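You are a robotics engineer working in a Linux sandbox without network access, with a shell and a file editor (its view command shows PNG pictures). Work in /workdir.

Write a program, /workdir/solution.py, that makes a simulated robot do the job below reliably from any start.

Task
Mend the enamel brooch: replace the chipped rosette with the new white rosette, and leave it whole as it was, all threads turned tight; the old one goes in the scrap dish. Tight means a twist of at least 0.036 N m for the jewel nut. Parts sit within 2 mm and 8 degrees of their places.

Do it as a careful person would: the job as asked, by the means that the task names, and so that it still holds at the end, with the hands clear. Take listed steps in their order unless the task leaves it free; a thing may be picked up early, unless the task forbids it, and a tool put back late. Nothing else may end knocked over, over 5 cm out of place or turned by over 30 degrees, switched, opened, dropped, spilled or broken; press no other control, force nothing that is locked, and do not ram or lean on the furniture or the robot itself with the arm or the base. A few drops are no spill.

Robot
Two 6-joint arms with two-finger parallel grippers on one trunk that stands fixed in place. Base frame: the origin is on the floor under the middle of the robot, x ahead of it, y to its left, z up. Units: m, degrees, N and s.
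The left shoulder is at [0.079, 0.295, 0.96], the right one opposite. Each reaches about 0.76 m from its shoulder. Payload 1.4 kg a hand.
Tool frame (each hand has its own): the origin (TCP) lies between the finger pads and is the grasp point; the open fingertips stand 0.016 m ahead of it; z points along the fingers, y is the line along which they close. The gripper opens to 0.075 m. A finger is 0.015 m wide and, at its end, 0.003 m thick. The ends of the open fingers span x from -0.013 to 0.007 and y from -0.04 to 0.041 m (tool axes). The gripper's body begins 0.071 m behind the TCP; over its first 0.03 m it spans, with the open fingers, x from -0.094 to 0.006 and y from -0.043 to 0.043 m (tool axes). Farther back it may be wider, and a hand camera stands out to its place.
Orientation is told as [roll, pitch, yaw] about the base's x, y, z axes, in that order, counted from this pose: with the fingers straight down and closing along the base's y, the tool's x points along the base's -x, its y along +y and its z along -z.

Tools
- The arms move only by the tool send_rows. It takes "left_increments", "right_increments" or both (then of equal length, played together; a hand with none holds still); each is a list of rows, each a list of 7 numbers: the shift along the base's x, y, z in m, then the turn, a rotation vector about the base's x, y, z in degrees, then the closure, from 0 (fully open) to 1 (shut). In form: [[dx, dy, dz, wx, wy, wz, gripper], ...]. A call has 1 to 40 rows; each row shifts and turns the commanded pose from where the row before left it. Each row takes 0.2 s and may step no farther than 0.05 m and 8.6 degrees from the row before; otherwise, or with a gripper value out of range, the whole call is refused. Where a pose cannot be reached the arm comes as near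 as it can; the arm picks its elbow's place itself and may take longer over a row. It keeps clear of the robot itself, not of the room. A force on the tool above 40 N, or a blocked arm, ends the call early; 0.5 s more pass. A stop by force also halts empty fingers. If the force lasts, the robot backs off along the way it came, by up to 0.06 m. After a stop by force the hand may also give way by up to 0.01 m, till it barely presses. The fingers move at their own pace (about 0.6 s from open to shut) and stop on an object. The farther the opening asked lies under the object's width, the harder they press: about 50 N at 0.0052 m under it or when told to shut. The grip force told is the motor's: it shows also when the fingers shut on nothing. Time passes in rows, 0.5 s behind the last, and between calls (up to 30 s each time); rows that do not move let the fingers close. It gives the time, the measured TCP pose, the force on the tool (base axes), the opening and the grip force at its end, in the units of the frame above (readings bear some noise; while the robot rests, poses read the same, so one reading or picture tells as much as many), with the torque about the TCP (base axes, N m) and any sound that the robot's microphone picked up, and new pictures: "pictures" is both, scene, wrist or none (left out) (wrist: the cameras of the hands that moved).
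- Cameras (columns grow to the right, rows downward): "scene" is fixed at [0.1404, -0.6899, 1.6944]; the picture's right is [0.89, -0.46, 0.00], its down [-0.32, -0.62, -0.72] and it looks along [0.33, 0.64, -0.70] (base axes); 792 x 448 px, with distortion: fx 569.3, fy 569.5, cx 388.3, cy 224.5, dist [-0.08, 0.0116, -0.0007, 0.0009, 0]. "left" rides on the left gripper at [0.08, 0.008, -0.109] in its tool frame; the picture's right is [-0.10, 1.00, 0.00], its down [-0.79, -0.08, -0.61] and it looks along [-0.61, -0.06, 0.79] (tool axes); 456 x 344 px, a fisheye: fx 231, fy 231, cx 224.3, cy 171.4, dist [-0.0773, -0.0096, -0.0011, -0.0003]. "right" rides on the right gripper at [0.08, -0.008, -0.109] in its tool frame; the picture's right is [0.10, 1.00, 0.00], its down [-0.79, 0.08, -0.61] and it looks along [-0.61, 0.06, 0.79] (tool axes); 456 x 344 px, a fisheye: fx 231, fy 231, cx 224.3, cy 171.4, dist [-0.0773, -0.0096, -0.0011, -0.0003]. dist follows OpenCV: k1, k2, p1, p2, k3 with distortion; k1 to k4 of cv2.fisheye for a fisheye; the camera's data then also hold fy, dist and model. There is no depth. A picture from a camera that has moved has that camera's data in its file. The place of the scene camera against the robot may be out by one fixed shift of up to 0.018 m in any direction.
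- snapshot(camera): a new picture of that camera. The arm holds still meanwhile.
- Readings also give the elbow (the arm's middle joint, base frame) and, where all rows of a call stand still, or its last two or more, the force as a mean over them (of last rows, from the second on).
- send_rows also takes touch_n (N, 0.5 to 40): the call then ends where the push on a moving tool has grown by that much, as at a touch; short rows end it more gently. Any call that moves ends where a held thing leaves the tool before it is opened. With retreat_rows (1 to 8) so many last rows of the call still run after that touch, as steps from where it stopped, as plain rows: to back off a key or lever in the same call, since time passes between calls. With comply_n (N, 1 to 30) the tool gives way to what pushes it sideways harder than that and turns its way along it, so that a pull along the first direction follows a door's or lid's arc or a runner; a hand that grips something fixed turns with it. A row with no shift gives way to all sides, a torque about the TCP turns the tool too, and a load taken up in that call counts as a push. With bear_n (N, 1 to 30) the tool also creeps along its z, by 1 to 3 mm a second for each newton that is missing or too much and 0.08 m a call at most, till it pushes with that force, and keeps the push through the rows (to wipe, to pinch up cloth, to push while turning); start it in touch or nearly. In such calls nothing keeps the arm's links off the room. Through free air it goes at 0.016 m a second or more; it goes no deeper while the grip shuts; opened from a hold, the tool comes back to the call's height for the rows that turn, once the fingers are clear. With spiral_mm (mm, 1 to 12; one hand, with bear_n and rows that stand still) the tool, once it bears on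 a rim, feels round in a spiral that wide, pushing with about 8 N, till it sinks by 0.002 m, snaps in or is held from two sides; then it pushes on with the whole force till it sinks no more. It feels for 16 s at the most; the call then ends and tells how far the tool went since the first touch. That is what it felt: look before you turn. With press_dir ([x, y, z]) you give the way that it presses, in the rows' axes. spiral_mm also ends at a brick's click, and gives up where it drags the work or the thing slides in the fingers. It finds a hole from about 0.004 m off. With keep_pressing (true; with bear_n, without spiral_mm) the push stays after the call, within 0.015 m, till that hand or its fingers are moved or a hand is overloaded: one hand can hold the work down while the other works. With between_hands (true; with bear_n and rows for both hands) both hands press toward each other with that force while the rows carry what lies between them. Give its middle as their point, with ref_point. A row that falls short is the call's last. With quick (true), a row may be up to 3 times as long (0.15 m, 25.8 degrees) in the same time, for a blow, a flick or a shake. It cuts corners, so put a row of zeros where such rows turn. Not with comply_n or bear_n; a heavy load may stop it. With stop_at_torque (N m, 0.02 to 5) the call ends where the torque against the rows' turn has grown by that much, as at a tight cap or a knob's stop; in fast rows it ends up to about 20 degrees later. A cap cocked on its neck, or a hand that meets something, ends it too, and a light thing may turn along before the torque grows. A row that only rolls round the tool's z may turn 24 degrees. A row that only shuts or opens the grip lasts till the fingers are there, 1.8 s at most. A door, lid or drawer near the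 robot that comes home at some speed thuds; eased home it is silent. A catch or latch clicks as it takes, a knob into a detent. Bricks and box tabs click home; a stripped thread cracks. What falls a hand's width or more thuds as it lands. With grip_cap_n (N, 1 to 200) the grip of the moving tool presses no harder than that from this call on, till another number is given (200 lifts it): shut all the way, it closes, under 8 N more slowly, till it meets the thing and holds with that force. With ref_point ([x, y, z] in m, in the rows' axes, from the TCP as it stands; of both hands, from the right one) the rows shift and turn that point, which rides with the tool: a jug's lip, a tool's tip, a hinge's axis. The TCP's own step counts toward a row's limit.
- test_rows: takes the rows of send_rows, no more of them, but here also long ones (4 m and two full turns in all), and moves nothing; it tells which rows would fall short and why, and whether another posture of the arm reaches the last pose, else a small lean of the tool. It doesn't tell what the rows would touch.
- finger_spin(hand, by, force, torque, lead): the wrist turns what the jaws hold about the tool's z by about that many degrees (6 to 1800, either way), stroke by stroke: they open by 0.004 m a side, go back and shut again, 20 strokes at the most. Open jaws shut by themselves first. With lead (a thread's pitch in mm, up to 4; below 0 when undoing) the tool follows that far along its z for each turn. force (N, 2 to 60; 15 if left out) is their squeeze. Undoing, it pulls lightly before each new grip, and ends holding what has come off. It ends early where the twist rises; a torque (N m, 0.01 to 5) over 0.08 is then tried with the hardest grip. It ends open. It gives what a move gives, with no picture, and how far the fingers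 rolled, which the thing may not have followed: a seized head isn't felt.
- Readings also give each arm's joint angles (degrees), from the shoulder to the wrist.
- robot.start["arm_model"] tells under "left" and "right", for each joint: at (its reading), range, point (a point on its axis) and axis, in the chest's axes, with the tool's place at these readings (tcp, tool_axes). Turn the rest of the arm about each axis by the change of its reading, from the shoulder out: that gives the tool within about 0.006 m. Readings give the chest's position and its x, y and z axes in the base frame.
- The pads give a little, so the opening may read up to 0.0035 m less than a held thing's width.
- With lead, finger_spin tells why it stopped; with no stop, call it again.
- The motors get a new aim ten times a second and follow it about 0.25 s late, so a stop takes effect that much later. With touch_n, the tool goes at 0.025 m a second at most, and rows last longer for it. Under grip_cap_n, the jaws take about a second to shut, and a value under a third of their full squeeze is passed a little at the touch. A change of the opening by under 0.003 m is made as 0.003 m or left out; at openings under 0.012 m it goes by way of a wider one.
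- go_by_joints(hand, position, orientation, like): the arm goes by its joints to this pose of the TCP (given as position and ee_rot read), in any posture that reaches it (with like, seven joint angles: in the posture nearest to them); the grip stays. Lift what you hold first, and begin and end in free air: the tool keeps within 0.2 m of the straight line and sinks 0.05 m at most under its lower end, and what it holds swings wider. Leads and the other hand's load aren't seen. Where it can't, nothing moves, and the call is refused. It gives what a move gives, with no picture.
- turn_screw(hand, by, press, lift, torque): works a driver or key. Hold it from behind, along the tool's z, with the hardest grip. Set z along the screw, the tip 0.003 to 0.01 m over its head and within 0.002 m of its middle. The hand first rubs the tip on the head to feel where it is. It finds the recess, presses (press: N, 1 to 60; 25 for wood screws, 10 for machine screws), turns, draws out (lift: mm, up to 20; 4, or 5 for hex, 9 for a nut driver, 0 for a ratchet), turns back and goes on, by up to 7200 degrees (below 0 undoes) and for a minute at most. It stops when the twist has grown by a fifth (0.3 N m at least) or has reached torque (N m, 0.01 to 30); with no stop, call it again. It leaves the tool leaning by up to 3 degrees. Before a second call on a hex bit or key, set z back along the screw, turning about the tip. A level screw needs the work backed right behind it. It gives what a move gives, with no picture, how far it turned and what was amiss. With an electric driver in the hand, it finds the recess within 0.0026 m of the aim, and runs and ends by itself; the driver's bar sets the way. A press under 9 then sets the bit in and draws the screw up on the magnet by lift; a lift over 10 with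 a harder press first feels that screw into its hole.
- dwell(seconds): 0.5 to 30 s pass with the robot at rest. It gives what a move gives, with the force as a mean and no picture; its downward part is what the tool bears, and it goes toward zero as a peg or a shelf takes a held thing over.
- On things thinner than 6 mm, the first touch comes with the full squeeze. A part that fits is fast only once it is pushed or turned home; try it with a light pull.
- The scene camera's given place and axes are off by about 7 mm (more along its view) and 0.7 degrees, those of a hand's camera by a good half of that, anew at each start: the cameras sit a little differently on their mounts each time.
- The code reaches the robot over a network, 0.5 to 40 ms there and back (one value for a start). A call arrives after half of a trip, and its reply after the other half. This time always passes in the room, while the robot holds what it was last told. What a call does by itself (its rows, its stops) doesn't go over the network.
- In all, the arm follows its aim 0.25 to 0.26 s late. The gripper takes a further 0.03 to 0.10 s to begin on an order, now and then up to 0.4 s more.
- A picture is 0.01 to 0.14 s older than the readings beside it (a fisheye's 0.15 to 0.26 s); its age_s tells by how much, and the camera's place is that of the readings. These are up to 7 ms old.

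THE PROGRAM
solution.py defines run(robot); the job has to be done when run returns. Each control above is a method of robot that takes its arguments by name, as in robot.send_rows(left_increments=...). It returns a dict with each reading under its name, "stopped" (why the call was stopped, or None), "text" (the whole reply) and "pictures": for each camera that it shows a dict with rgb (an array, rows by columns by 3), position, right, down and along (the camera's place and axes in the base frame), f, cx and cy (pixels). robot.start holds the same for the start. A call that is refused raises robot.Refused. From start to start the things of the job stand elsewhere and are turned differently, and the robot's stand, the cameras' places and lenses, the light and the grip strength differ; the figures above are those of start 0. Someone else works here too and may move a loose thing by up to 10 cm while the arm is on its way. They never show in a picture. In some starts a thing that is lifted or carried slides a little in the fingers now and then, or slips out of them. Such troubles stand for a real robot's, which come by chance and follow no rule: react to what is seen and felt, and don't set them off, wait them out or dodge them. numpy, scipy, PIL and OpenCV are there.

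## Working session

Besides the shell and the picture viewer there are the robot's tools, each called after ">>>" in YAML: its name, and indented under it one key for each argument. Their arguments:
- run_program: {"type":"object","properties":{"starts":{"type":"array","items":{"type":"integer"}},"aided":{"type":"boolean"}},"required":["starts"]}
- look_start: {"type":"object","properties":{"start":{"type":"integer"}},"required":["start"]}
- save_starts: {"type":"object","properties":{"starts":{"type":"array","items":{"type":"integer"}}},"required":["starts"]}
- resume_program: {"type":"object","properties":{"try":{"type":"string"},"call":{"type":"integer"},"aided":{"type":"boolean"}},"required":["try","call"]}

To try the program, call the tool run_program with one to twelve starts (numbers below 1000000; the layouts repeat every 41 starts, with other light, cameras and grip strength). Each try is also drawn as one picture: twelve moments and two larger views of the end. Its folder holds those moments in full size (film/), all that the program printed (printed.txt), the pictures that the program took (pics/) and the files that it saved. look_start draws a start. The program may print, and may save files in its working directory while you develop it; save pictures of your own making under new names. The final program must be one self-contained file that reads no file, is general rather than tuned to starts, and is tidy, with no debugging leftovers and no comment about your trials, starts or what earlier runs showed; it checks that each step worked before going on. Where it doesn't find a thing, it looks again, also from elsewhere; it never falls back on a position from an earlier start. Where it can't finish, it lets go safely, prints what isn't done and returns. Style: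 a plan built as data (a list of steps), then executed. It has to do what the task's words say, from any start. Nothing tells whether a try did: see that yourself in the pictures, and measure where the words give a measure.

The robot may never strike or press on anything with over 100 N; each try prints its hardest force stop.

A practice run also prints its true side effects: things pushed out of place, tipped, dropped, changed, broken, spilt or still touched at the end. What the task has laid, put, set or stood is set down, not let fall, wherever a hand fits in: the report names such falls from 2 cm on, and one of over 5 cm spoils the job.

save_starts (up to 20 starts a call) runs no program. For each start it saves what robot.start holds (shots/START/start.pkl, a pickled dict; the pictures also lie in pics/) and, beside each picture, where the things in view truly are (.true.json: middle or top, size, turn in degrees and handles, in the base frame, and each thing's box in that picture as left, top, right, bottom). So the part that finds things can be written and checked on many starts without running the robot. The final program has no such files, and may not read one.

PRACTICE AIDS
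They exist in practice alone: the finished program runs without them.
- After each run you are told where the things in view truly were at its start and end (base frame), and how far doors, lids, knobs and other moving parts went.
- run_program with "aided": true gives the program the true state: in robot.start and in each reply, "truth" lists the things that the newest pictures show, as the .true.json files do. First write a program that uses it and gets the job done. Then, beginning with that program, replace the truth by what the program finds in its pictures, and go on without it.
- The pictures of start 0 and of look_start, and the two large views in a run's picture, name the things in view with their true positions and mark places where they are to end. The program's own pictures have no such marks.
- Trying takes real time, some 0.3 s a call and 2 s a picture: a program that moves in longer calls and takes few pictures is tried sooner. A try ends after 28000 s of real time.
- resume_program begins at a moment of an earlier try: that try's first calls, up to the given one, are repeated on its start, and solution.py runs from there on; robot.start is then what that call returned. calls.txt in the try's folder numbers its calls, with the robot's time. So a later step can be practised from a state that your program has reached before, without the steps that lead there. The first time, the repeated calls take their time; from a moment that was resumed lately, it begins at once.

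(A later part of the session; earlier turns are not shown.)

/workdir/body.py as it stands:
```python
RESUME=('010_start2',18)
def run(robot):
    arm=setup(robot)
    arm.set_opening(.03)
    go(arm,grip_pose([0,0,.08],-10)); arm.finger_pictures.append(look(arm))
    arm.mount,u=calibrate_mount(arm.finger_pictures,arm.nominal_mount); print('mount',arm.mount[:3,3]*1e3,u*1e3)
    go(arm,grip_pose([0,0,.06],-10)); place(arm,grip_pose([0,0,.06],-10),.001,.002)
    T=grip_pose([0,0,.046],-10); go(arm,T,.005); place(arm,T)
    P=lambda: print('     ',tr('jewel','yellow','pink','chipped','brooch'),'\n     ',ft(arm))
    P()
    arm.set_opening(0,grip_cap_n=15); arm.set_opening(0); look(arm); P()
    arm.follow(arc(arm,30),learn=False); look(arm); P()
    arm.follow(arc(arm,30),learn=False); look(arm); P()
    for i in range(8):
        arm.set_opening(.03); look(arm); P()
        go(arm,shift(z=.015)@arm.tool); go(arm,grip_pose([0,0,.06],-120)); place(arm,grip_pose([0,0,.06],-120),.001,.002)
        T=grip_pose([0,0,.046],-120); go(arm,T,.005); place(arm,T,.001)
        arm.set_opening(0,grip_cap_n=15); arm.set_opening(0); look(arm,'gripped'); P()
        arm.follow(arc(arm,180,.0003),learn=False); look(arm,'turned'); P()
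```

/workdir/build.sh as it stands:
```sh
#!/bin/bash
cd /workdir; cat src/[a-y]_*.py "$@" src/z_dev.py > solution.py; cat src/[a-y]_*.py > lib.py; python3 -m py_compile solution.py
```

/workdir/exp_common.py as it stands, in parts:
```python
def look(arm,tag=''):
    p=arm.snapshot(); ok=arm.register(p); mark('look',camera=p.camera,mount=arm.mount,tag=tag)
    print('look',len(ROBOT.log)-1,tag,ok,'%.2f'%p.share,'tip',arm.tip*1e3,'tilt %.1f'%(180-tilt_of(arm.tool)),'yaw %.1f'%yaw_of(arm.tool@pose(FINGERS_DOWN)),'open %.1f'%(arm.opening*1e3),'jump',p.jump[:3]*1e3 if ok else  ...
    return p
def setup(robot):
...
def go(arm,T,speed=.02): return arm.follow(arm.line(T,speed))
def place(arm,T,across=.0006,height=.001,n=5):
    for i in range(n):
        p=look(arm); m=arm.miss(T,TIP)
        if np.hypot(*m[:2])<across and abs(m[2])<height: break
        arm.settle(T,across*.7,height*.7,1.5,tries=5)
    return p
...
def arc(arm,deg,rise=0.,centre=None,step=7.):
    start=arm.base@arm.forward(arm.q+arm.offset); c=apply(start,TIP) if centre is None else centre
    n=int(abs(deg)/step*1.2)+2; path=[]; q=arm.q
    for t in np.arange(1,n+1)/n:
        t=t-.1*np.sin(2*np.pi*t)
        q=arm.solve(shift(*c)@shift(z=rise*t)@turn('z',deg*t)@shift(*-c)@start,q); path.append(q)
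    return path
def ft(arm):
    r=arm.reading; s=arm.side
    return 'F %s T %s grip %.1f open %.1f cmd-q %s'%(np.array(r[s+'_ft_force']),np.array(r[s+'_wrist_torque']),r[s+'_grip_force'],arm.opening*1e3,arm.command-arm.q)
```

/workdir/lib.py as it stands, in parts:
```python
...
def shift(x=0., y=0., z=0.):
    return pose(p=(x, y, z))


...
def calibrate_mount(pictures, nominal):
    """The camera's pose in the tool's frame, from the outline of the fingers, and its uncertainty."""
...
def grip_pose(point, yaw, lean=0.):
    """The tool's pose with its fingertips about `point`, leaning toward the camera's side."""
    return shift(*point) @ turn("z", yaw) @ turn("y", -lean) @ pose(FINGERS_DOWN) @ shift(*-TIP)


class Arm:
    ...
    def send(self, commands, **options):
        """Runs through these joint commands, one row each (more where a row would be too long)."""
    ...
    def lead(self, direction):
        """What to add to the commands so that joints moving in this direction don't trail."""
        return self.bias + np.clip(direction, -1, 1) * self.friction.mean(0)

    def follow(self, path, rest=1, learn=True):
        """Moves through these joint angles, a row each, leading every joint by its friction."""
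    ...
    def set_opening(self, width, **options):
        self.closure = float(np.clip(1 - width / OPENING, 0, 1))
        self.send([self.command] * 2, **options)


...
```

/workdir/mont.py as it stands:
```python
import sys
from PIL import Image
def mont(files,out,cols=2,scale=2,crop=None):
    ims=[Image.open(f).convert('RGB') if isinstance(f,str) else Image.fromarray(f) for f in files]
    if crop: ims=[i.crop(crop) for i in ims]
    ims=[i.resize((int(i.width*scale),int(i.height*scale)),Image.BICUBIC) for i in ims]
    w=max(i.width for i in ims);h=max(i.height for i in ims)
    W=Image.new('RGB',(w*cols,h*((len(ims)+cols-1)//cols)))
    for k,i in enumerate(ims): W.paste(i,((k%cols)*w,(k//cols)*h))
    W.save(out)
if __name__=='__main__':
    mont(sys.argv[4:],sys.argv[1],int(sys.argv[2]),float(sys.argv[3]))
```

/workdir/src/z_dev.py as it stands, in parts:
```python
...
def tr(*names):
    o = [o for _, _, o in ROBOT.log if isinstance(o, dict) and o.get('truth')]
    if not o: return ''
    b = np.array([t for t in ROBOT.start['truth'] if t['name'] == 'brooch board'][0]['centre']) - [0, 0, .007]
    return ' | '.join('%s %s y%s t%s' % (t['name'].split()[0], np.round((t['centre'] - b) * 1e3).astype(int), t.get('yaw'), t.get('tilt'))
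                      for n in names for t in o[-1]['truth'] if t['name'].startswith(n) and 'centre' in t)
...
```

>>> resume_program:
  try: "010_start2"
  call: 18
  aided: true

```text
start 2: the program ran to its end; ended at 265 s after 158 calls; force stops 0; side effects: fl jewel is still touched; picture: runs/011_start2/film.png
truly, at the start (base frame, m): new white rosette middle [0.368, 0.125, 0.77], turned -80.0 degrees; pink rosette middle [0.408, 0.03, 0.794], turned -90.0 degrees; yellow rosette middle [0.408, 0.03, 0.8], turned -90.0 degrees; jewel nut middle [0.408, 0.03, 0.809], turned -90.0 degrees; chipped rosette middle [0.408, 0.03, 0.789], turned -90.0 degrees; scrap dish top [0.428, -0.13, 0.763], turned 180.0 degrees; brooch back middle [0.397, 0.03, 0.791], turned -90.0 degrees; scrap dish middle [0.428, -0.13, 0.768], turned -90.0 degrees; brooch board middle [0.408, 0.03, 0.766], turned -90.0 degrees; orange earring card middle [0.58, 0.25, 0.753], turned -85.0 degrees; brooch leaflet middle [0.652, -0.02, 0.883], turned -90.0 degrees; padded mailer middle [0.63, -0.32, 0.757], turned -88.0 degrees; purple earring card middle [0.665, 0.245, 0.753], turned -94.0 degrees
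truly, at the end (base frame, m): new white rosette middle [0.368, 0.125, 0.77], turned -80.0 degrees; pink rosette middle [0.407, 0.029, 0.795], turned -89.0 degrees; yellow rosette middle [0.407, 0.029, 0.8], turned -75.0 degrees; jewel nut middle [0.407, 0.029, 0.812], turned -51.0 degrees; chipped rosette middle [0.407, 0.029, 0.789], turned -89.0 degrees; scrap dish top [0.428, -0.13, 0.763], turned 180.0 degrees; brooch back middle [0.396, 0.029, 0.792], turned -90.0 degrees; brooch board middle [0.408, 0.03, 0.766], turned -90.0 degrees; scrap dish middle [0.428, -0.13, 0.768], turned -90.0 degrees; brooch leaflet middle [0.652, -0.02, 0.883], turned -90.0 degrees; orange earring card middle [0.58, 0.25, 0.753], turned -85.0 degrees; purple earring card middle [0.665, 0.245, 0.753], turned -94.0 degrees; scarf middle [0.464, -0.544, 0.773], its own corners [[0.435, -0.571, 0.755], [0.385, -0.63, 0.797], [0.397, -0.458, 0.75], [0.499, -0.441, 0.75]], 23% lying open; green earring card middle [0.75, 0.25, 0.753], turned -88.0 degrees; padded mailer middle [0.63, -0.32, 0.757], turned -88.0 degrees; thank you card middle [0.65, 0.375, 0.75], turned -94.0 degrees
 open 12.5 jump [-0.03  0.35 -0.14]
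      jewel [ 0 -1 52] y-50.0 t0 | yellow [-1 -1 41] y-84.0 t0 | pink [-1 -1 35] y-89.0 t0 | chipped [-1 -1 30] y-89.0 t0 | brooch [-12  -1  32] y-90.0 t0 | brooch [0 0 7] y-90.0 t0 | brooch [244 -50 124] y-90.0 t0 
      F [-1.2  2.6  0. ] T [-0.04 -0.03 -0.04] grip 17.4 open 12.5 cmd-q [-0.01 -0.39  0.57 -0.39  0.01  0.  ]
look 159 turned True 0.82 tip [-0.3  -0.33 47.87] tilt 1.4 yaw 59.9 open 12.5 jump [-1.16 -1.66 -0.7 ]
      jewel [-1 -1 53] y130.0 t1 | yellow [-1 -1 41] y-84.0 t1 | pink [-1 -1 36] y-89.0 t1 | chipped [-1 -1 30] y-90.0 t1 | brooch [-12  -1  33] y-90.0 t1 | brooch [0 0 7] y-90.0 t0 | brooch [244 -50 124] y-90.0 t0 
      F [-1.6  1.5  0.3] T [-0.02 -0.01 -0.03] grip 17.2 open 12.5 cmd-q [ 0.04  0.14 -0.39  0.1  -0.6   0.24]
look 161  True 0.86 tip [-0.28 -0.46 47.91] tilt 1.4 yaw 59.9 open 30.4 jump [ 0.17 -0.26 -0.25]
      jewel [ 0 -1 52] y130.0 t0 | yellow [-1 -1 41] y-84.0 t0 | pink [-1 -1 35] y-89.0 t0 | chipped [-1 -1 30] y-90.0 t0 | brooch [-12  -1  32] y-90.0 t0 | brooch [0 0 7] y-90.0 t0 | brooch [244 -50 124] y-90.0 t0 
      F [-1.9  1.6 -0.7] T [ 0.02 -0.05 -0.08] grip 0.1 open 30.4 cmd-q [ 0.05  0.11 -0.34  0.03 -0.6   0.14]
look 165  True 0.70 tip [-0.87  1.49 59.19] tilt 0.3 yaw -120.1 open 30.4 jump [-0.46 -0.68  0.58]
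look 167  True 0.70 tip [ 0.07 -0.7  59.51] tilt 0.4 yaw -120.1 open 30.4 jump [-0.16  0.34 -0.38]
look 169  True 0.73 tip [-1.12  1.47 45.47] tilt 0.6 yaw -120.0 open 30.4 jump [ 0.49 -1.02  0.85]
look 171  True 0.68 tip [-0.52 -0.11 45.46] tilt 0.4 yaw -120.0 open 30.4 jump [-0.14 -0.09  0.18]
look 174 gripped True 0.65 tip [ 0.24 -0.43 45.61] tilt 0.4 yaw -120.0 open 12.5 jump [-0.08  0.63 -0.27]
      jewel [-1 -1 53] y129.0 t0 | yellow [-1 -1 41] y-85.0 t0 | pink [-1 -1 36] y-89.0 t0 | chipped [-1 -1 30] y-90.0 t0 | brooch [-12  -1  32] y-90.0 t0 | brooch [0 0 7] y-90.0 t0 | brooch [244 -50 124] y-90.0 t0 
      F [-1.7  1.3  0. ] T [-0.01 -0.03 -0.01] grip 15.3 open 12.5 cmd-q [ 0.04 -0.49  0.42 -0.32 -0.01  0.01]
look 176 turned True 0.83 tip [-0.08 -0.66 46.47] tilt 1.0 yaw 59.6 open 12.5 jump [-0.12 -1.37 -0.78]
      jewel [-1 -1 53] y-51.0 t1 | yellow [-1 -1 41] y-75.0 t1 | pink [-1 -1 36] y-89.0 t1 | chipped [-1 -1 30] y-89.0 t1 | brooch [-12  -1  33] y-90.0 t1 | brooch [0 0 7] y-90.0 t0 | brooch [244 -50 124] y-90.0 t0 
      F [ 1.   0.5 -0.1] T [ 0.02  0.02 -0.01] grip 15.7 open 12.5 cmd-q [ 0.05 -0.23  0.17 -0.39 -0.6   0.26]
real 307 cpu 6 calls 177
```

```bash
cd /workdir; sed 's/| brooch \[244.*//' runs/011_start2/printed.txt | grep -B1 -A1 -E 'jewel|live' | cut -c1-200 | head -90
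```

```text
look 16  True 0.90 tip [ 0.83  0.75 46.3 ] tilt 0.2 yaw -9.9 open 30.4 jump [-0.73  0.37  0.3 ]
---- live from here
look 18  True 0.90 tip [ 0.12  0.05 46.41] tilt 0.6 yaw -10.2 open 30.4 jump [ 0.16  0.12 -0.17]
      jewel [ 0  0 50] y-90.0 t0 | yellow [ 0  0 41] y-90.0 t0 | pink [ 0  0 35] y-90.0 t0 | chipped [ 0  0 30] y-90.0 t0 | brooch [-11   0  32] y-90.0 t0 | brooch [0 0 7] y-90.0 t0 
      F [ 0.3 -1.8 -0.1] T [ 0.02 -0.01 -0.03] grip 0.1 open 30.4 cmd-q [ 0.07  0.03  0.05  0.02  0.08 -0.06]
look 21  True 0.88 tip [-0.16  0.2  46.18] tilt 0.5 yaw -10.2 open 13.0 jump [-0.06 -0.09 -0.06]
      jewel [ 0  0 50] y-90.0 t0 | yellow [ 0  0 41] y-90.0 t0 | pink [ 0  0 35] y-90.0 t0 | chipped [ 0  0 30] y-90.0 t0 | brooch [-11   0  32] y-90.0 t0 | brooch [0 0 7] y-90.0 t0 
      F [0.6 0.5 0.4] T [-0.03 -0.01  0.  ] grip 14.8 open 13.0 cmd-q [ 0.07  0.03 -0.03  0.02  0.02 -0.11]
look 23  True 0.92 tip [-0.32  0.05 46.36] tilt 0.5 yaw 19.3 open 13.0 jump [-2.25  1.5  -0.41]
      jewel [ 0 -1 50] y-60.0 t0 | yellow [ 0 -1 41] y-88.0 t0 | pink [ 0 -1 35] y-89.0 t0 | chipped [ 0 -1 30] y-89.0 t0 | brooch [-11  -1  32] y-89.0 t0 | brooch [0 0 7] y-90.0 t0 
      F [1.4 0.1 1.3] T [-0.04 -0.03 -0.05] grip 14.6 open 13.0 cmd-q [-0.01  0.02 -0.03  0.07  0.04  0.36]
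look 25  True 0.72 tip [-0.51  0.33 46.44] tilt 0.7 yaw 48.8 open 13.0 jump [-1.25  0.71 -0.41]
      jewel [ 0 -1 50] y-31.0 t1 | yellow [ 0 -1 41] y-88.0 t1 | pink [ 0 -1 35] y-88.0 t1 | chipped [ 0 -1 30] y-89.0 t1 | brooch [-11  -1  32] y-89.0 t1 | brooch [0 0 7] y-90.0 t0 
      F [ 1.3 -0.7  1.2] T [-0.01 -0.02 -0.02] grip 15.0 open 13.0 cmd-q [ 0.02  0.02 -0.05  0.14 -0.17  0.4 ]
look 27  True 0.76 tip [-0.5   0.19 46.42] tilt 0.7 yaw 48.9 open 30.1 jump [ 0.4  -0.22 -0.08]
      jewel [ 0  0 50] y-31.0 t0 | yellow [ 0  0 41] y-88.0 t0 | pink [ 0  0 35] y-88.0 t0 | chipped [ 0  0 30] y-89.0 t0 | brooch [-11  -1  32] y-89.0 t0 | brooch [0 0 7] y-90.0 t0 
      F [ 2.2 -1.4 -0.1] T [ 0.01  0.   -0.05] grip 0.1 open 30.1 cmd-q [ 0.06  0.02 -0.07  0.14 -0.18  0.42]
--
look 44 gripped True 0.70 tip [ 0.6   0.16 46.37] tilt 0.4 yaw -120.0 open 13.1 jump [ 0.12 -0.01  0.02]
      jewel [ 0  0 50] y-31.0 t0 | yellow [ 0  0 41] y-89.0 t0 | pink [ 0  0 35] y-89.0 t0 | chipped [ 0  0 30] y-89.0 t0 | brooch [-11  -1  32] y-89.0 t0 | brooch [0 0 7] y-90.0 t0 
      F [ 1.5 -2.   0.6] T [0.02 0.02 0.  ] grip 15.3 open 13.1 cmd-q [-0.02 -0.02 -0.1   0.14 -0.09 -0.07]
look 46 turned True 0.82 tip [-0.19 -0.99 46.99] tilt 0.9 yaw 59.2 open 13.1 jump [-0.12 -1.38 -1.04]
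      jewel [ 0 -1 51] y148.0 t1 | yellow [ 0 -1 41] y-88.0 t1 | pink [ 0 -1 36] y-89.0 t1 | chipped [ 0 -1 30] y-89.0 t1 | brooch [-11  -1  33] y-89.0 t1 | brooch [0 0 7] y-90.0 t0 
      F [-0.3 -0.6  1.2] T [-0.02 -0.01 -0.02] grip 15.5 open 13.1 cmd-q [-0.04 -0.08 -0.11 -0.49 -0.25  0.54]
look 48  True 0.85 tip [-0.07 -1.02 47.03] tilt 0.9 yaw 59.3 open 30.2 jump [ 0.19 -0.14 -0.05]
      jewel [ 0 -1 50] y148.0 t0 | yellow [ 0 -1 41] y-88.0 t0 | pink [ 0 -1 35] y-89.0 t0 | chipped [ 0 -1 30] y-89.0 t0 | brooch [-11  -1  32] y-89.0 t0 | brooch [0 0 7] y-90.0 t0 
      F [-1.9  0.9 -0.6] T [ 0.02 -0.01 -0.04] grip 0.0 open 30.2 cmd-q [ 0.02 -0.09 -0.12 -0.48 -0.15  0.57]
--
look 63 gripped True 0.73 tip [ 0.07 -0.13 46.28] tilt 0.1 yaw -120.2 open 13.1 jump [0.37 0.11 0.  ]
      jewel [ 0  0 51] y147.0 t1 | yellow [ 0  0 41] y-89.0 t1 | pink [ 0  0 36] y-90.0 t1 | chipped [ 0 -1 30] y-90.0 t1 | brooch [-12   0  32] y-90.0 t1 | brooch [0 0 7] y-90.0 t0 
      F [ 0.1  0.4 -0.4] T [-0.02  0.    0.  ] grip 14.8 open 13.1 cmd-q [-0.03 -0.01 -0.07  0.06  0.    0.05]
look 65 turned True 0.76 tip [-0.02 -0.6  46.82] tilt 0.4 yaw 59.3 open 13.1 jump [-0.3  -2.29 -0.97]
      jewel [ 0 -1 51] y-34.0 t1 | yellow [ 0 -1 41] y-89.0 t1 | pink [ 0 -1 36] y-89.0 t1 | chipped [ 0 -1 30] y-89.0 t1 | brooch [-11  -1  33] y-89.0 t1 | brooch [0 0 7] y-90.0 t0 
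      F [ 1.  -0.4  0.8] T [ 0.03 -0.05 -0.04] grip 14.4 open 13.1 cmd-q [ 0.02  0.2  -0.52 -0.01 -0.3   0.4 ]
look 67  True 0.83 tip [-0.02 -0.62 46.81] tilt 0.5 yaw 59.3 open 30.2 jump [ 0.12 -0.03 -0.08]
      jewel [ 0 -1 51] y-34.0 t0 | yellow [ 0 -1 41] y-89.0 t0 | pink [ 0 -1 35] y-89.0 t0 | chipped [ 0 -1 30] y-89.0 t0 | brooch [-11  -1  32] y-89.0 t0 | brooch [0 0 7] y-90.0 t0 
      F [ 0.1 -0.5 -0.2] T [ 0.03 -0.02 -0.05] grip 0.0 open 30.2 cmd-q [ 0.03  0.17 -0.48 -0.04 -0.31  0.41]
--
look 80 gripped True 0.71 tip [ 0.1   0.17 45.69] tilt 0.2 yaw -120.0 open 13.1 jump [0.22 0.15 0.  ]
      jewel [-1  0 51] y-34.0 t1 | yellow [ 0 -1 41] y-89.0 t0 | pink [ 0 -1 36] y-89.0 t1 | chipped [ 0 -1 30] y-89.0 t1 | brooch [-12   0  32] y-90.0 t1 | brooch [0 0 7] y-90.0 t0 
      F [-1.2  1.2  0.9] T [-0.04 -0.01  0.  ] grip 13.3 open 13.1 cmd-q [-0.14 -0.22  0.04 -0.04 -0.02 -0.23]
look 82 turned True 0.85 tip [ 0.09 -0.64 46.29] tilt 0.4 yaw 59.5 open 13.1 jump [-1.01 -1.77 -0.98]
      jewel [ 0 -1 51] y145.0 t1 | yellow [ 0 -1 41] y-83.0 t1 | pink [ 0 -1 36] y-87.0 t1 | chipped [ 0 -1 30] y-88.0 t1 | brooch [-11  -1  32] y-89.0 t1 | brooch [0 0 7] y-90.0 t0 
      F [ 0.   0.9 -0.9] T [-0.02 -0.05 -0.05] grip 13.6 open 13.1 cmd-q [-0.02 -0.06 -0.21 -0.14 -0.52  0.26]
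look 84  True 0.86 tip [ 0.16 -0.74 46.31] tilt 0.5 yaw 59.6 open 30.2 jump [0.03 0.06 0.04]
      jewel [ 0 -1 51] y145.0 t0 | yellow [ 0 -1 41] y-83.0 t0 | pink [ 0 -1 35] y-87.0 t0 | chipped [ 0 -1 30] y-88.0 t0 | brooch [-11  -1  32] y-89.0 t0 | brooch [0 0 7] y-90.0 t0 
      F [-0.6  1.  -0.7] T [ 0.04 -0.04 -0.03] grip 0.1 open 30.2 cmd-q [-0.03 -0.06 -0.19 -0.2  -0.57  0.15]
--
look 97 gripped True 0.71 tip [ 0.01 -0.22 46.22] tilt 0.3 yaw -120.1 open 13.1 jump [ 0.06 -0.06  0.1 ]
      jewel [-1  0 51] y143.0 t1 | yellow [-1  0 41] y-85.0 t1 | pink [-1  0 36] y-90.0 t1 | chipped [-1  0 30] y-90.0 t1 | brooch [-12   0  32] y-90.0 t1 | brooch [0 0 7] y-90.0 t0 
      F [ 2.9 -2.1 -0.5] T [ 0.05  0.02 -0.01] grip 14.7 open 13.1 cmd-q [-0.12 -0.53  0.57 -0.42 -0.18  0.05]
look 99 turned True 0.80 tip [ 0.25 -0.42 46.76] tilt 0.5 yaw 59.3 open 13.1 jump [ 0.33 -1.53 -0.72]
      jewel [ 0 -1 52] y-38.0 t1 | yellow [-1 -1 41] y-83.0 t1 | pink [-1 -1 36] y-88.0 t1 | chipped [ 0 -1 30] y-89.0 t1 | brooch [-11  -1  32] y-89.0 t1 | brooch [0 0 7] y-90.0 t0 
      F [ 2.1 -0.1  0.5] T [ 0.05 -0.01 -0.01] grip 14.6 open 13.1 cmd-q [ 0.07 -0.46  0.57 -0.83 -0.45  0.58]
look 101  True 0.86 tip [ 0.36 -0.62 46.74] tilt 0.5 yaw 59.4 open 30.1 jump [-0.14 -0.05  0.03]
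      jewel [ 0 -1 51] y-38.0 t0 | yellow [-1 -1 41] y-83.0 t0 | pink [-1 -1 35] y-88.0 t0 | chipped [ 0  0 30] y-89.0 t0 | brooch [-11  -1  32] y-89.0 t0 | brooch [0 0 7] y-90.0 t0 
      F [1.2 0.5 1. ] T [ 0.06  0.03 -0.02] grip 0.0 open 30.1 cmd-q [ 0.04 -0.46  0.59 -0.82 -0.45  0.52]
--
look 116 gripped True 0.69 tip [ 0.17 -0.02 46.21] tilt 0.2 yaw -120.2 open 13.0 jump [-0.09  0.43 -0.25]
      jewel [-1  0 52] y-39.0 t1 | yellow [-1  0 41] y-84.0 t1 | pink [-1  0 36] y-89.0 t1 | chipped [-1  0 30] y-90.0 t1 | brooch [-12   0  32] y-90.0 t1 | brooch [0 0 7] y-90.0 t0 
      F [-2.7  1.9  0.8] T [ 0.01 -0.01 -0.01] grip 13.1 open 13.0 cmd-q [ 0.01 -0.38  0.23 -0.14  0.09  0.12]
look 118 turned True 0.82 tip [ 0.04 -0.66 46.88] tilt 0.6 yaw 59.3 open 13.0 jump [-0.6  -2.09 -0.82]
      jewel [ 0 -1 52] y139.0 t1 | yellow [-1 -1 41] y-84.0 t1 | pink [-1 -1 36] y-89.0 t1 | chipped [-1 -1 30] y-90.0 t1 | brooch [-12  -1  33] y-90.0 t1 | brooch [0 0 7] y-90.0 t0 
      F [-0.8  1.2  0.3] T [-0.05 -0.01 -0.03] grip 13.1 open 13.0 cmd-q [-0.   -0.19 -0.05 -0.29 -0.41  0.47]
look 120  True 0.85 tip [ 0.12 -0.72 46.94] tilt 0.7 yaw 59.4 open 30.1 jump [ 0.04 -0.06 -0.06]
      jewel [ 0 -1 52] y139.0 t0 | yellow [-1 -1 41] y-84.0 t0 | pink [-1 -1 35] y-89.0 t0 | chipped [-1 -1 30] y-90.0 t0 | brooch [-12  -1  32] y-90.0 t0 | brooch [0 0 7] y-90.0 t0 
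      F [-3.1  1.2 -1. ] T [ 0.03 -0.04 -0.03] grip 0.1 open 30.1 cmd-q [-0.02 -0.2  -0.02 -0.34 -0.46  0.37]
--
look 135 gripped True 0.60 tip [ 0.23 -0.46 46.74] tilt 0.8 yaw -119.9 open 13.0 jump [ 0.04  0.5  -0.4 ]
      jewel [-1 -1 52] y139.0 t1 | yellow [-1 -1 41] y-84.0 t1 | pink [-1 -1 36] y-89.0 t1 | chipped [ 0 -1 30] y-90.0 t1 | brooch [-11  -1  33] y-90.0 t1 | brooch [0 0 7] y-90.0 t0 
      F [-1.6  1.7  0.1] T [-0.03 -0.04 -0.02] grip 15.0 open 13.0 cmd-q [ 0.03 -0.42  0.49 -0.33 -0.06 -0.05]
look 137 turned True 0.82 tip [ 0.63  0.3  47.07] tilt 1.8 yaw 59.9 open 12.6 jump [-0.8  -1.9  -0.94]
      jewel [ 0 -1 52] y-50.0 t0 | yellow [ 0 -1 41] y-83.0 t0 | pink [-1 -1 35] y-88.0 t0 | chipped [-1 -1 30] y-89.0 t0 | brooch [-11  -1  32] y-89.0 t0 | brooch [0 0 7] y-90.0 t0 
      F [-1.2  1.8 -0.3] T [ 0.   -0.03 -0.01] grip 13.4 open 12.6 cmd-q [ 0.04 -0.39  0.24 -0.49 -0.84  0.19]
look 139  True 0.84 tip [ 0.13 -0.55 47.39] tilt 1.6 yaw 59.9 open 29.6 jump [0.04 0.17 0.25]
      jewel [ 0 -1 52] y-50.0 t0 | yellow [ 0 -1 41] y-83.0 t0 | pink [-1 -1 35] y-88.0 t0 | chipped [-1 -1 30] y-89.0 t0 | brooch [-11  -1  32] y-89.0 t0 | brooch [0 0 7] y-90.0 t0 
      F [-2.   0.6 -0.2] T [ 0.06 -0.03 -0.08] grip 0.0 open 29.6 cmd-q [ 0.02 -0.36  0.29 -0.56 -0.58  0.18]
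--
look 157 gripped True 0.64 tip [ 0.29 -0.59 46.85] tilt 0.6 yaw -120.0 open 12.5 jump [-0.03  0.35 -0.14]
      jewel [ 0 -1 52] y-50.0 t0 | yellow [-1 -1 41] y-84.0 t0 | pink [-1 -1 35] y-89.0 t0 | chipped [-1 -1 30] y-89.0 t0 | brooch [-12  -1  32] y-90.0 t0 | brooch [0 0 7] y-90.0 t0 
      F [-1.2  2.6  0. ] T [-0.04 -0.03 -0.04] grip 17.4 open 12.5 cmd-q [-0.01 -0.39  0.57 -0.39  0.01  0.  ]
look 159 turned True 0.82 tip [-0.3  -0.33 47.87] tilt 1.4 yaw 59.9 open 12.5 jump [-1.16 -1.66 -0.7 ]
      jewel [-1 -1 53] y130.0 t1 | yellow [-1 -1 41] y-84.0 t1 | pink [-1 -1 36] y-89.0 t1 | chipped [-1 -1 30] y-90.0 t1 | brooch [-12  -1  33] y-90.0 t1 | brooch [0 0 7] y-90.0 t0 
      F [-1.6  1.5  0.3] T [-0.02 -0.01 -0.03] grip 17.2 open 12.5 cmd-q [ 0.04  0.14 -0.39  0.1  -0.6   0.24]
look 161  True 0.86 tip [-0.28 -0.46 47.91] tilt 1.4 yaw 59.9 open 30.4 jump [ 0.17 -0.26 -0.25]
      jewel [ 0 -1 52] y130.0 t0 | yellow [-1 -1 41] y-84.0 t0 | pink [-1 -1 35] y-89.0 t0 | chipped [-1 -1 30] y-90.0 t0 | brooch [-12  -1  32] y-90.0 t0 | brooch [0 0 7] y-90.0 t0 
      F [-1.9  1.6 -0.7] T [ 0.02 -0.05 -0.08] grip 0.1 open 30.4 cmd-q [ 0.05  0.11 -0.34  0.03 -0.6   0.14]
--
look 174 gripped True 0.65 tip [ 0.24 -0.43 45.61] tilt 0.4 yaw -120.0 open 12.5 jump [-0.08  0.63 -0.27]
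      jewel [-1 -1 53] y129.0 t0 | yellow [-1 -1 41] y-85.0 t0 | pink [-1 -1 36] y-89.0 t0 | chipped [-1 -1 30] y-90.0 t0 | brooch [-12  -1  32] y-90.0 t0 | brooch [0 0 7] y-90.0 t0 
```

```bash
cd /workdir; cat > lp.py <<'E'
import pickle,sys,numpy as np
from mont import mont
def load(run): return pickle.load(open('runs/%s/log.pkl'%run,'rb'))
def img(log,i,side=None):
    P=log[i][2]['pictures']; return P[side or list(P)[0]]['rgb']
if __name__=='__main__':
    log=load(sys.argv[1]); crop=eval(sys.argv[5]) if len(sys.argv)>5 else None
    mont([img(log,int(i)) for i in sys.argv[4].split(',')],'my/v.png',int(sys.argv[2]),float(sys.argv[3]),crop)
E
python3 lp.py 011_start2 2 1.6 18,21,174,176
cat >> body.py <<'E'
    print('SECOND PART')
    P=lambda: print('     ',tr('jewel','yellow','pink','chipped','brooch back'),'\n     ',ft(arm))
    for i in range(14):
        h=.0465+i*.00025
        arm.set_opening(.03)
        go(arm,shift(z=.015)@arm.tool); go(arm,grip_pose([0,0,.06],-120)); 
        T=grip_pose([0,0,h],-120); go(arm,T,.005); place(arm,T,.001)
        arm.set_opening(0,grip_cap_n=15); arm.set_opening(0)
        arm.follow(arc(arm,180,.0000),learn=False); look(arm,'turned'); P()
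E
sed -i "s/RESUME=.*/RESUME=('011_start2',176)/" body.py; ./build.sh exp_common.py body.py
```

```text
(no output)
```

View /workdir/my/v.png

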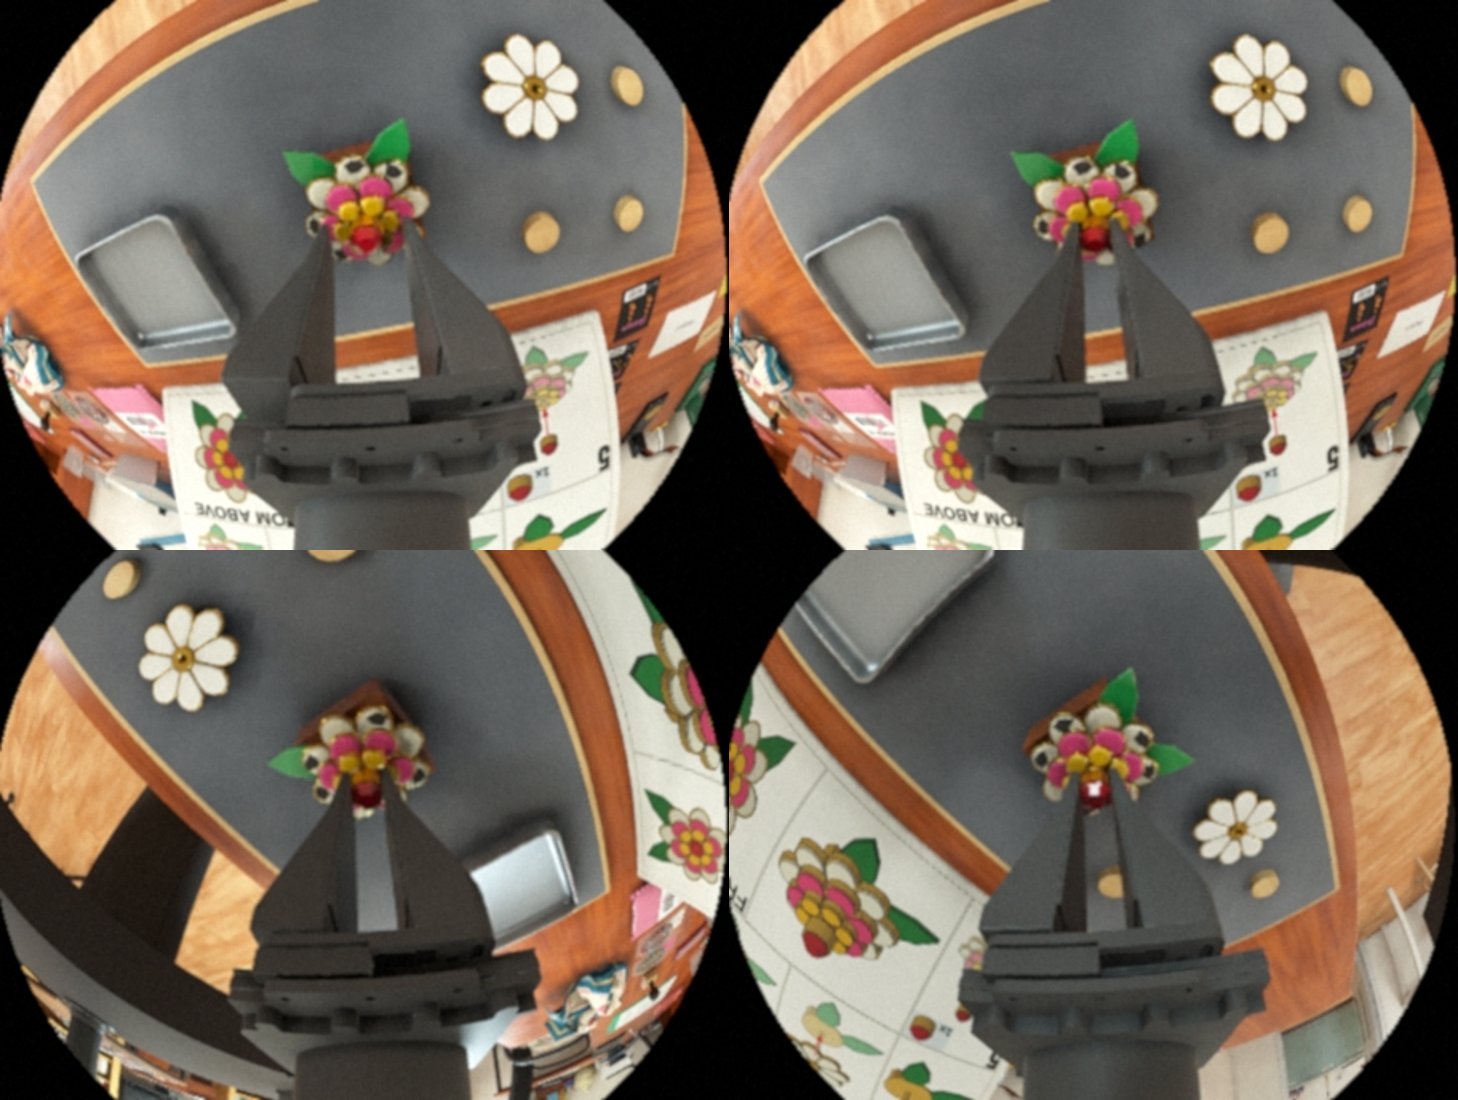

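>>> resume_program:
  try: "011_start2"
  call: 176
  aided: true

```text
start 2: the program crashed; ended at 532 s after 132 calls; force stops 0; side effects: none; picture: runs/012_start2/film.png
truly, at the start (base frame, m): new white rosette middle [0.368, 0.125, 0.77], turned -80.0 degrees; pink rosette middle [0.408, 0.03, 0.794], turned -90.0 degrees; yellow rosette middle [0.408, 0.03, 0.8], turned -90.0 degrees; jewel nut middle [0.408, 0.03, 0.809], turned -90.0 degrees; chipped rosette middle [0.408, 0.03, 0.789], turned -90.0 degrees; scrap dish top [0.428, -0.13, 0.763], turned 180.0 degrees; brooch back middle [0.397, 0.03, 0.791], turned -90.0 degrees; scrap dish middle [0.428, -0.13, 0.768], turned -90.0 degrees; brooch board middle [0.408, 0.03, 0.766], turned -90.0 degrees; orange earring card middle [0.58, 0.25, 0.753], turned -85.0 degrees; brooch leaflet middle [0.652, -0.02, 0.883], turned -90.0 degrees; padded mailer middle [0.63, -0.32, 0.757], turned -88.0 degrees; purple earring card middle [0.665, 0.245, 0.753], turned -94.0 degrees
truly, at the end (base frame, m): new white rosette middle [0.368, 0.125, 0.77], turned -80.0 degrees; pink rosette middle [0.408, 0.029, 0.794], turned -91.0 degrees; yellow rosette middle [0.408, 0.029, 0.8], turned -77.0 degrees; jewel nut middle [0.381, -0.02, 0.765], turned 129.0 degrees; chipped rosette middle [0.408, 0.029, 0.789], turned -91.0 degrees; scrap dish top [0.428, -0.131, 0.763], turned 180.0 degrees; brooch back middle [0.396, 0.029, 0.791], turned -89.0 degrees; brooch board middle [0.408, 0.029, 0.766], turned -90.0 degrees; scrap dish middle [0.428, -0.131, 0.768], turned -90.0 degrees; brooch leaflet middle [0.652, -0.02, 0.883], turned -90.0 degrees; orange earring card middle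 [0.58, 0.25, 0.753], turned -85.0 degrees; purple earring card middle [0.665, 0.245, 0.753], turned -94.0 degrees; scarf middle [0.464, -0.544, 0.773], its own corners [[0.435, -0.571, 0.755], [0.385, -0.63, 0.797], [0.397, -0.458, 0.75], [0.499, -0.441, 0.75]], 23% lying open; green earring card middle [0.75, 0.25, 0.753], turned -88.0 degrees; padded mailer middle [0.63, -0.32, 0.757], turned -88.0 degrees; thank you card middle [0.65, 0.375, 0.75], turned -94.0 degrees
aw -120.0 open 30.1 jump [-0.11  0.17 -0.07]
look 285 turned True 0.75 tip [-0.51 -1.58 49.08] tilt 1.1 yaw 59.8 open 1.9 jump [ 0.54 -1.45 -0.65]
      jewel [-27 -50   6] y129.0 t0 | yellow [-1 -1 42] y-77.0 t2 | pink [ 0 -1 36] y-91.0 t2 | chipped [-1 -1 31] y-91.0 t2 | brooch [-12  -1  33] y-89.0 t2 
      F [-0.9  1.8 -0.4] T [-0.02 -0.02 -0.02] grip 11.9 open 1.9 cmd-q [-0.01  0.15 -0.32 -0.08 -0.48 -0.05]
look 291  True 0.72 tip [-0.57  3.25 47.88] tilt 0.5 yaw -119.9 open 29.9 jump [ 0.8  -0.97  0.8 ]
look 297  True 0.68 tip [ 0.39 -1.02 48.93] tilt 0.8 yaw -120.1 open 29.9 jump [-0.28  0.04  0.17]
look 300  True 0.71 tip [-0.88  1.24 48.24] tilt 0.8 yaw -119.8 open 29.9 jump [ 0.38 -1.15  0.25]
look 302  True 0.73 tip [-0.29  0.64 48.37] tilt 0.7 yaw -119.8 open 29.9 jump [0.21 0.07 0.07]
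look 306 turned True 0.75 tip [-0.99 -1.8  49.19] tilt 1.1 yaw 60.1 open 1.8 jump [-0.71 -1.68 -0.79]
      jewel [-27 -50   6] y129.0 t0 | yellow [-1 -1 42] y-77.0 t2 | pink [ 0 -1 37] y-91.0 t2 | chipped [-1 -1 31] y-91.0 t2 | brooch [-12  -1  33] y-89.0 t2 
      F [ 0.5  0.4 -1.4] T [-0.02 -0.04 -0.02] grip 16.0 open 1.8 cmd-q [-0.12 -0.09  0.01 -0.32 -0.28 -0.21]
real 331 cpu 8 calls 309
Traceback (most recent call last):
  File "solution.py", line 760, in run
    try: _run(ROBOT)
         ~~~~^^^^^^^
  File "solution.py", line 712, in run
    go(arm,shift(z=.015)@arm.tool); go(arm,grip_pose([0,0,.06],-120));
                                    ~~^^^^^^^^^^^^^^^^^^^^^^^^^^^^^^^
  File "solution.py", line 669, in go
    def go(arm,T,speed=.02): return arm.follow(arm.line(T,speed))
                                    ~~~~~~~~~~^^^^^^^^^^^^^^^^^^^
  File "solution.py", line 580, in follow
    steps = np.diff(np.vstack([start, path]), axis=0)
                    ~~~~~~~~~^^^^^^^^^^^^^^^
ValueError: all the input array dimensions except for the concatenation axis must match exactly, but along dimension 1, the array at index 0 has size 6 and the array at index 1 has size 1
```

```bash
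cd /workdir; sed -n '/SECOND PART/,$p' runs/012_start2/printed.txt | cut -c1-170 | head -70
```

```text
SECOND PART
look 182  True 0.70 tip [ 0.81  1.49 47.26] tilt 0.1 yaw -119.9 open 30.6 jump [ 0.07 -0.87  1.03]
look 184  True 0.69 tip [-0.25  0.09 46.89] tilt 0.5 yaw -120.2 open 30.6 jump [-0.21 -0.06  0.06]
look 188 turned True 0.80 tip [-0.09 -0.71 47.54] tilt 1.3 yaw 59.5 open 12.6 jump [-0.3  -1.52 -0.73]
      jewel [ 0 -1 53] y127.0 t1 | yellow [-1 -1 41] y-75.0 t1 | pink [-1 -1 36] y-89.0 t1 | chipped [-1 -1 30] y-89.0 t1 | brooch [-12  -1  32] y-90.0 t1 
      F [-1.1  0.8 -0.7] T [-0.01 -0.07 -0.03] grip 10.3 open 12.6 cmd-q [ 0.01 -0.25  0.37 -0.49 -0.56  0.21]
look 194  True 0.70 tip [-0.3   2.21 46.83] tilt 0.4 yaw -120.0 open 29.6 jump [ 0.27 -0.82  0.9 ]
look 196  True 0.67 tip [ 0.1  -0.3  46.45] tilt 0.4 yaw -120.0 open 29.6 jump [-0.14  0.04 -0.08]
look 200 turned True 0.82 tip [-0.27 -0.68 47.41] tilt 0.9 yaw 59.9 open 12.5 jump [-0.28 -1.58 -0.77]
      jewel [-1 -1 54] y-52.0 t1 | yellow [-1 -1 41] y-75.0 t1 | pink [-1 -1 36] y-88.0 t1 | chipped [-1 -1 30] y-89.0 t1 | brooch [-12  -1  32] y-90.0 t1 
      F [-0.4  1.1  0. ] T [-0.05 -0.04 -0.02] grip 18.2 open 12.5 cmd-q [ 0.05  0.    0.01 -0.38 -0.44 -0.02]
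look 206  True 0.72 tip [ 1.    1.13 47.67] tilt 0.2 yaw -120.1 open 30.4 jump [-0.23 -1.21  1.01]
look 208  True 0.73 tip [ 0.14  0.09 47.41] tilt 0.3 yaw -120.1 open 30.4 jump [-0.06 -0.1  -0.02]
look 212 turned True 0.80 tip [-0.03 -0.91 48.24] tilt 0.9 yaw 59.8 open 12.5 jump [-0.29 -1.58 -0.73]
      jewel [ 0 -1 54] y128.0 t1 | yellow [-1 -1 41] y-73.0 t1 | pink [ 0 -1 36] y-87.0 t1 | chipped [ 0 -1 30] y-88.0 t1 | brooch [-11  -1  32] y-89.0 t1 
      F [-0.8  1.5  0.2] T [0.01 0.01 0.  ] grip 15.4 open 12.5 cmd-q [ 0.05 -0.07  0.18 -0.34 -0.41 -0.09]
look 218  True 0.74 tip [-0.02  1.11 46.07] tilt 0.3 yaw -119.9 open 30.6 jump [ 0.13 -0.27  0.9 ]
look 220  True 0.73 tip [-1.29  1.02 46.77] tilt 0.5 yaw -120.1 open 30.6 jump [ 0.12 -1.03 -0.21]
look 222  True 0.67 tip [ 0.49 -0.7  48.  ] tilt 0.3 yaw -120.1 open 30.6 jump [-0.13  0.27 -0.43]
look 226 turned True 0.80 tip [ 0.25 -1.46 49.55] tilt 1.2 yaw 59.7 open 12.6 jump [-0.59 -1.62 -0.57]
      jewel [ 0 -2 55] y-53.0 t1 | yellow [-1 -2 42] y-75.0 t2 | pink [-1 -2 36] y-88.0 t2 | chipped [-1 -2 30] y-89.0 t2 | brooch [-12  -1  33] y-90.0 t2 
      F [-2.   1.8 -0.5] T [ 0.   -0.04 -0.02] grip 10.3 open 12.6 cmd-q [-0.02  0.21 -0.21 -0.02 -0.58 -0.07]
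look 232  True 0.73 tip [-0.97  1.32 45.56] tilt 0.4 yaw -120.0 open 29.6 jump [-0.   -1.06  1.23]
look 235  True 0.69 tip [-0.61  0.04 47.43] tilt 0.4 yaw -120.2 open 29.6 jump [-0.36 -0.   -0.49]
look 239 turned True 0.83 tip [-3.26 -7.27 48.58] tilt 0.5 yaw 59.4 open 12.5 jump [ 1.94 -1.6  -0.89]
      jewel [-4 -8 55] y127.0 t0 | yellow [-1 -1 41] y-74.0 t0 | pink [-1 -1 35] y-90.0 t0 | chipped [-1 -1 30] y-90.0 t0 | brooch [-12  -1  32] y-90.0 t0 
      F [-1.1  0.  -0.6] T [-0.01 -0.06  0.02] grip 17.5 open 12.5 cmd-q [-0.29 -0.17  0.18 -0.1   0.11 -0.38]
look 245  True 0.74 tip [-0.84  3.03 46.11] tilt 0.5 yaw -120.0 open 30.4 jump [ 1.62 -0.45  1.19]
look 251  True 0.71 tip [-1.05  0.53 47.79] tilt 0.9 yaw -120.0 open 30.4 jump [ 0.09 -1.38  0.14]
look 254  True 0.69 tip [-0.38 -0.35 47.93] tilt 0.9 yaw -120.4 open 30.4 jump [-0.24  0.39  0.29]
look 258 turned True 0.77 tip [-0.34 -1.05 48.66] tilt 1.8 yaw 59.2 open 1.8 jump [-0.27 -1.65 -0.78]
      jewel [-27 -50   6] y129.0 t0 | yellow [-1 -1 41] y-73.0 t1 | pink [-1 -1 36] y-88.0 t1 | chipped [-1 -1 30] y-88.0 t1 | brooch [-12  -1  33] y-89.0 t1 
      F [-1.6 -0.1 -1.5] T [ 0.01 -0.02 -0.02] grip 16.5 open 1.8 cmd-q [ 0.05  0.08 -0.21  0.01 -0.67  0.06]
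look 264  True 0.72 tip [-0.83  1.75 47.12] tilt 0.3 yaw -120.0 open 29.8 jump [-0.12  0.13  1.01]
look 266  True 0.69 tip [-0.22  0.13 48.48] tilt 0.4 yaw -120.1 open 29.8 jump [-0.07 -0.47 -0.24]
look 270 turned True 0.77 tip [-0.72 -1.76 49.93] tilt 0.9 yaw 59.5 open 1.9 jump [-0.1  -1.05 -0.95]
      jewel [-27 -50   6] y129.0 t0 | yellow [-1 -1 42] y-75.0 t2 | pink [-1 -1 37] y-90.0 t2 | chipped [-1 -1 31] y-90.0 t2 | brooch [-12  -1  33] y-89.0 t2 
      F [-0.2  1.   0.2] T [-0.03 -0.02 -0.01] grip 10.3 open 1.9 cmd-q [-0.04 -0.1   0.09 -0.25 -0.4  -0.09]
look 276  True 0.70 tip [-0.    2.44 47.92] tilt 0.3 yaw -120.1 open 30.1 jump [ 0.56 -0.41  0.68]
look 279  True 0.65 tip [-1.14 -0.1  47.86] tilt 0.8 yaw -120.2 open 30.1 jump [-0.25 -0.66  0.08]
look 281  True 0.69 tip [ 0.12  0.19 48.22] tilt 0.5 yaw -120.0 open 30.1 jump [-0.11  0.17 -0.07]
look 285 turned True 0.75 tip [-0.51 -1.58 49.08] tilt 1.1 yaw 59.8 open 1.9 jump [ 0.54 -1.45 -0.65]
      jewel [-27 -50   6] y129.0 t0 | yellow [-1 -1 42] y-77.0 t2 | pink [ 0 -1 36] y-91.0 t2 | chipped [-1 -1 31] y-91.0 t2 | brooch [-12  -1  33] y-89.0 t2 
      F [-0.9  1.8 -0.4] T [-0.02 -0.02 -0.02] grip 11.9 open 1.9 cmd-q [-0.01  0.15 -0.32 -0.08 -0.48 -0.05]
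look 291  True 0.72 tip [-0.57  3.25 47.88] tilt 0.5 yaw -119.9 open 29.9 jump [ 0.8  -0.97  0.8 ]
look 297  True 0.68 tip [ 0.39 -1.02 48.93] tilt 0.8 yaw -120.1 open 29.9 jump [-0.28  0.04  0.17]
look 300  True 0.71 tip [-0.88  1.24 48.24] tilt 0.8 yaw -119.8 open 29.9 jump [ 0.38 -1.15  0.25]
look 302  True 0.73 tip [-0.29  0.64 48.37] tilt 0.7 yaw -119.8 open 29.9 jump [0.21 0.07 0.07]
look 306 turned True 0.75 tip [-0.99 -1.8  49.19] tilt 1.1 yaw 60.1 open 1.8 jump [-0.71 -1.68 -0.79]
      jewel [-27 -50   6] y129.0 t0 | yellow [-1 -1 42] y-77.0 t2 | pink [ 0 -1 37] y-91.0 t2 | chipped [-1 -1 31] y-91.0 t2 | brooch [-12  -1  33] y-89.0 t2 
      F [ 0.5  0.4 -1.4] T [-0.02 -0.04 -0.02] grip 16.0 open 1.8 cmd-q [-0.12 -0.09  0.01 -0.32 -0.28 -0.21]
real 331 cpu 8 calls 309
Traceback (most recent call last):
  File "solution.py", line 760, in run
    try: _run(ROBOT)
         ~~~~^^^^^^^
  File "solution.py", line 712, in run
    go(arm,shift(z=.015)@arm.tool); go(arm,grip_pose([0,0,.06],-120));
                                    ~~^^^^^^^^^^^^^^^^^^^^^^^^^^^^^^^
  File "solution.py", line 669, in go
    def go(arm,T,speed=.02): return arm.follow(arm.line(T,speed))
                                    ~~~~~~~~~~^^^^^^^^^^^^^^^^^^^
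  File "solution.py", line 580, in follow
    steps = np.diff(np.vstack([start, path]), axis=0)
                    ~~~~~~~~~^^^^^^^^^^^^^^^
```

```bash
cd /workdir; cat >> exp_common.py <<'E'
def to_nut(robot):
    arm=setup(robot)
    arm.set_opening(.03)
    go(arm,grip_pose([0,0,.08],-10)); arm.finger_pictures.append(look(arm))
    arm.mount,u=calibrate_mount(arm.finger_pictures,arm.nominal_mount); print('mount',arm.mount[:3,3]*1e3,u*1e3)
    go(arm,grip_pose([0,0,.06],-10)); place(arm,grip_pose([0,0,.06],-10),.001,.002)
    T=grip_pose([0,0,.046],-10); go(arm,T,.005); place(arm,T)
    return arm
def P(arm): print('     ',tr('jewel','yellow','pink','chipped','brooch back'),'\n     ',ft(arm),[l for l in arm.reading['text'].split('\n') if not l.startswith(('left','right','chest','time'))][:3])
E
cp body.py body_unscrew.py
cat > body.py <<'E'
RESUME=('011_start2',25)
def run(robot):
    arm=to_nut(robot)
    arm.set_opening(0,grip_cap_n=15); arm.set_opening(0); look(arm); P(arm)
    arm.follow(arc(arm,30),learn=False); look(arm); P(arm)
    arm.follow(arc(arm,30),learn=False); look(arm); P(arm)
    for i in range(18):
        path=arc(arm,-10,step=4); arm.send([q+arm.lead((q-arm.q)/.08) for q in path]+[path[-1]+arm.lead((path[-1]-arm.q)/.08)]*3)
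        print(arm.reading['left_mean force'] if 'left_mean force' in arm.reading else '')
        look(arm); P(arm)
E
./build.sh exp_common.py body.py
```

```text
(no output)
```

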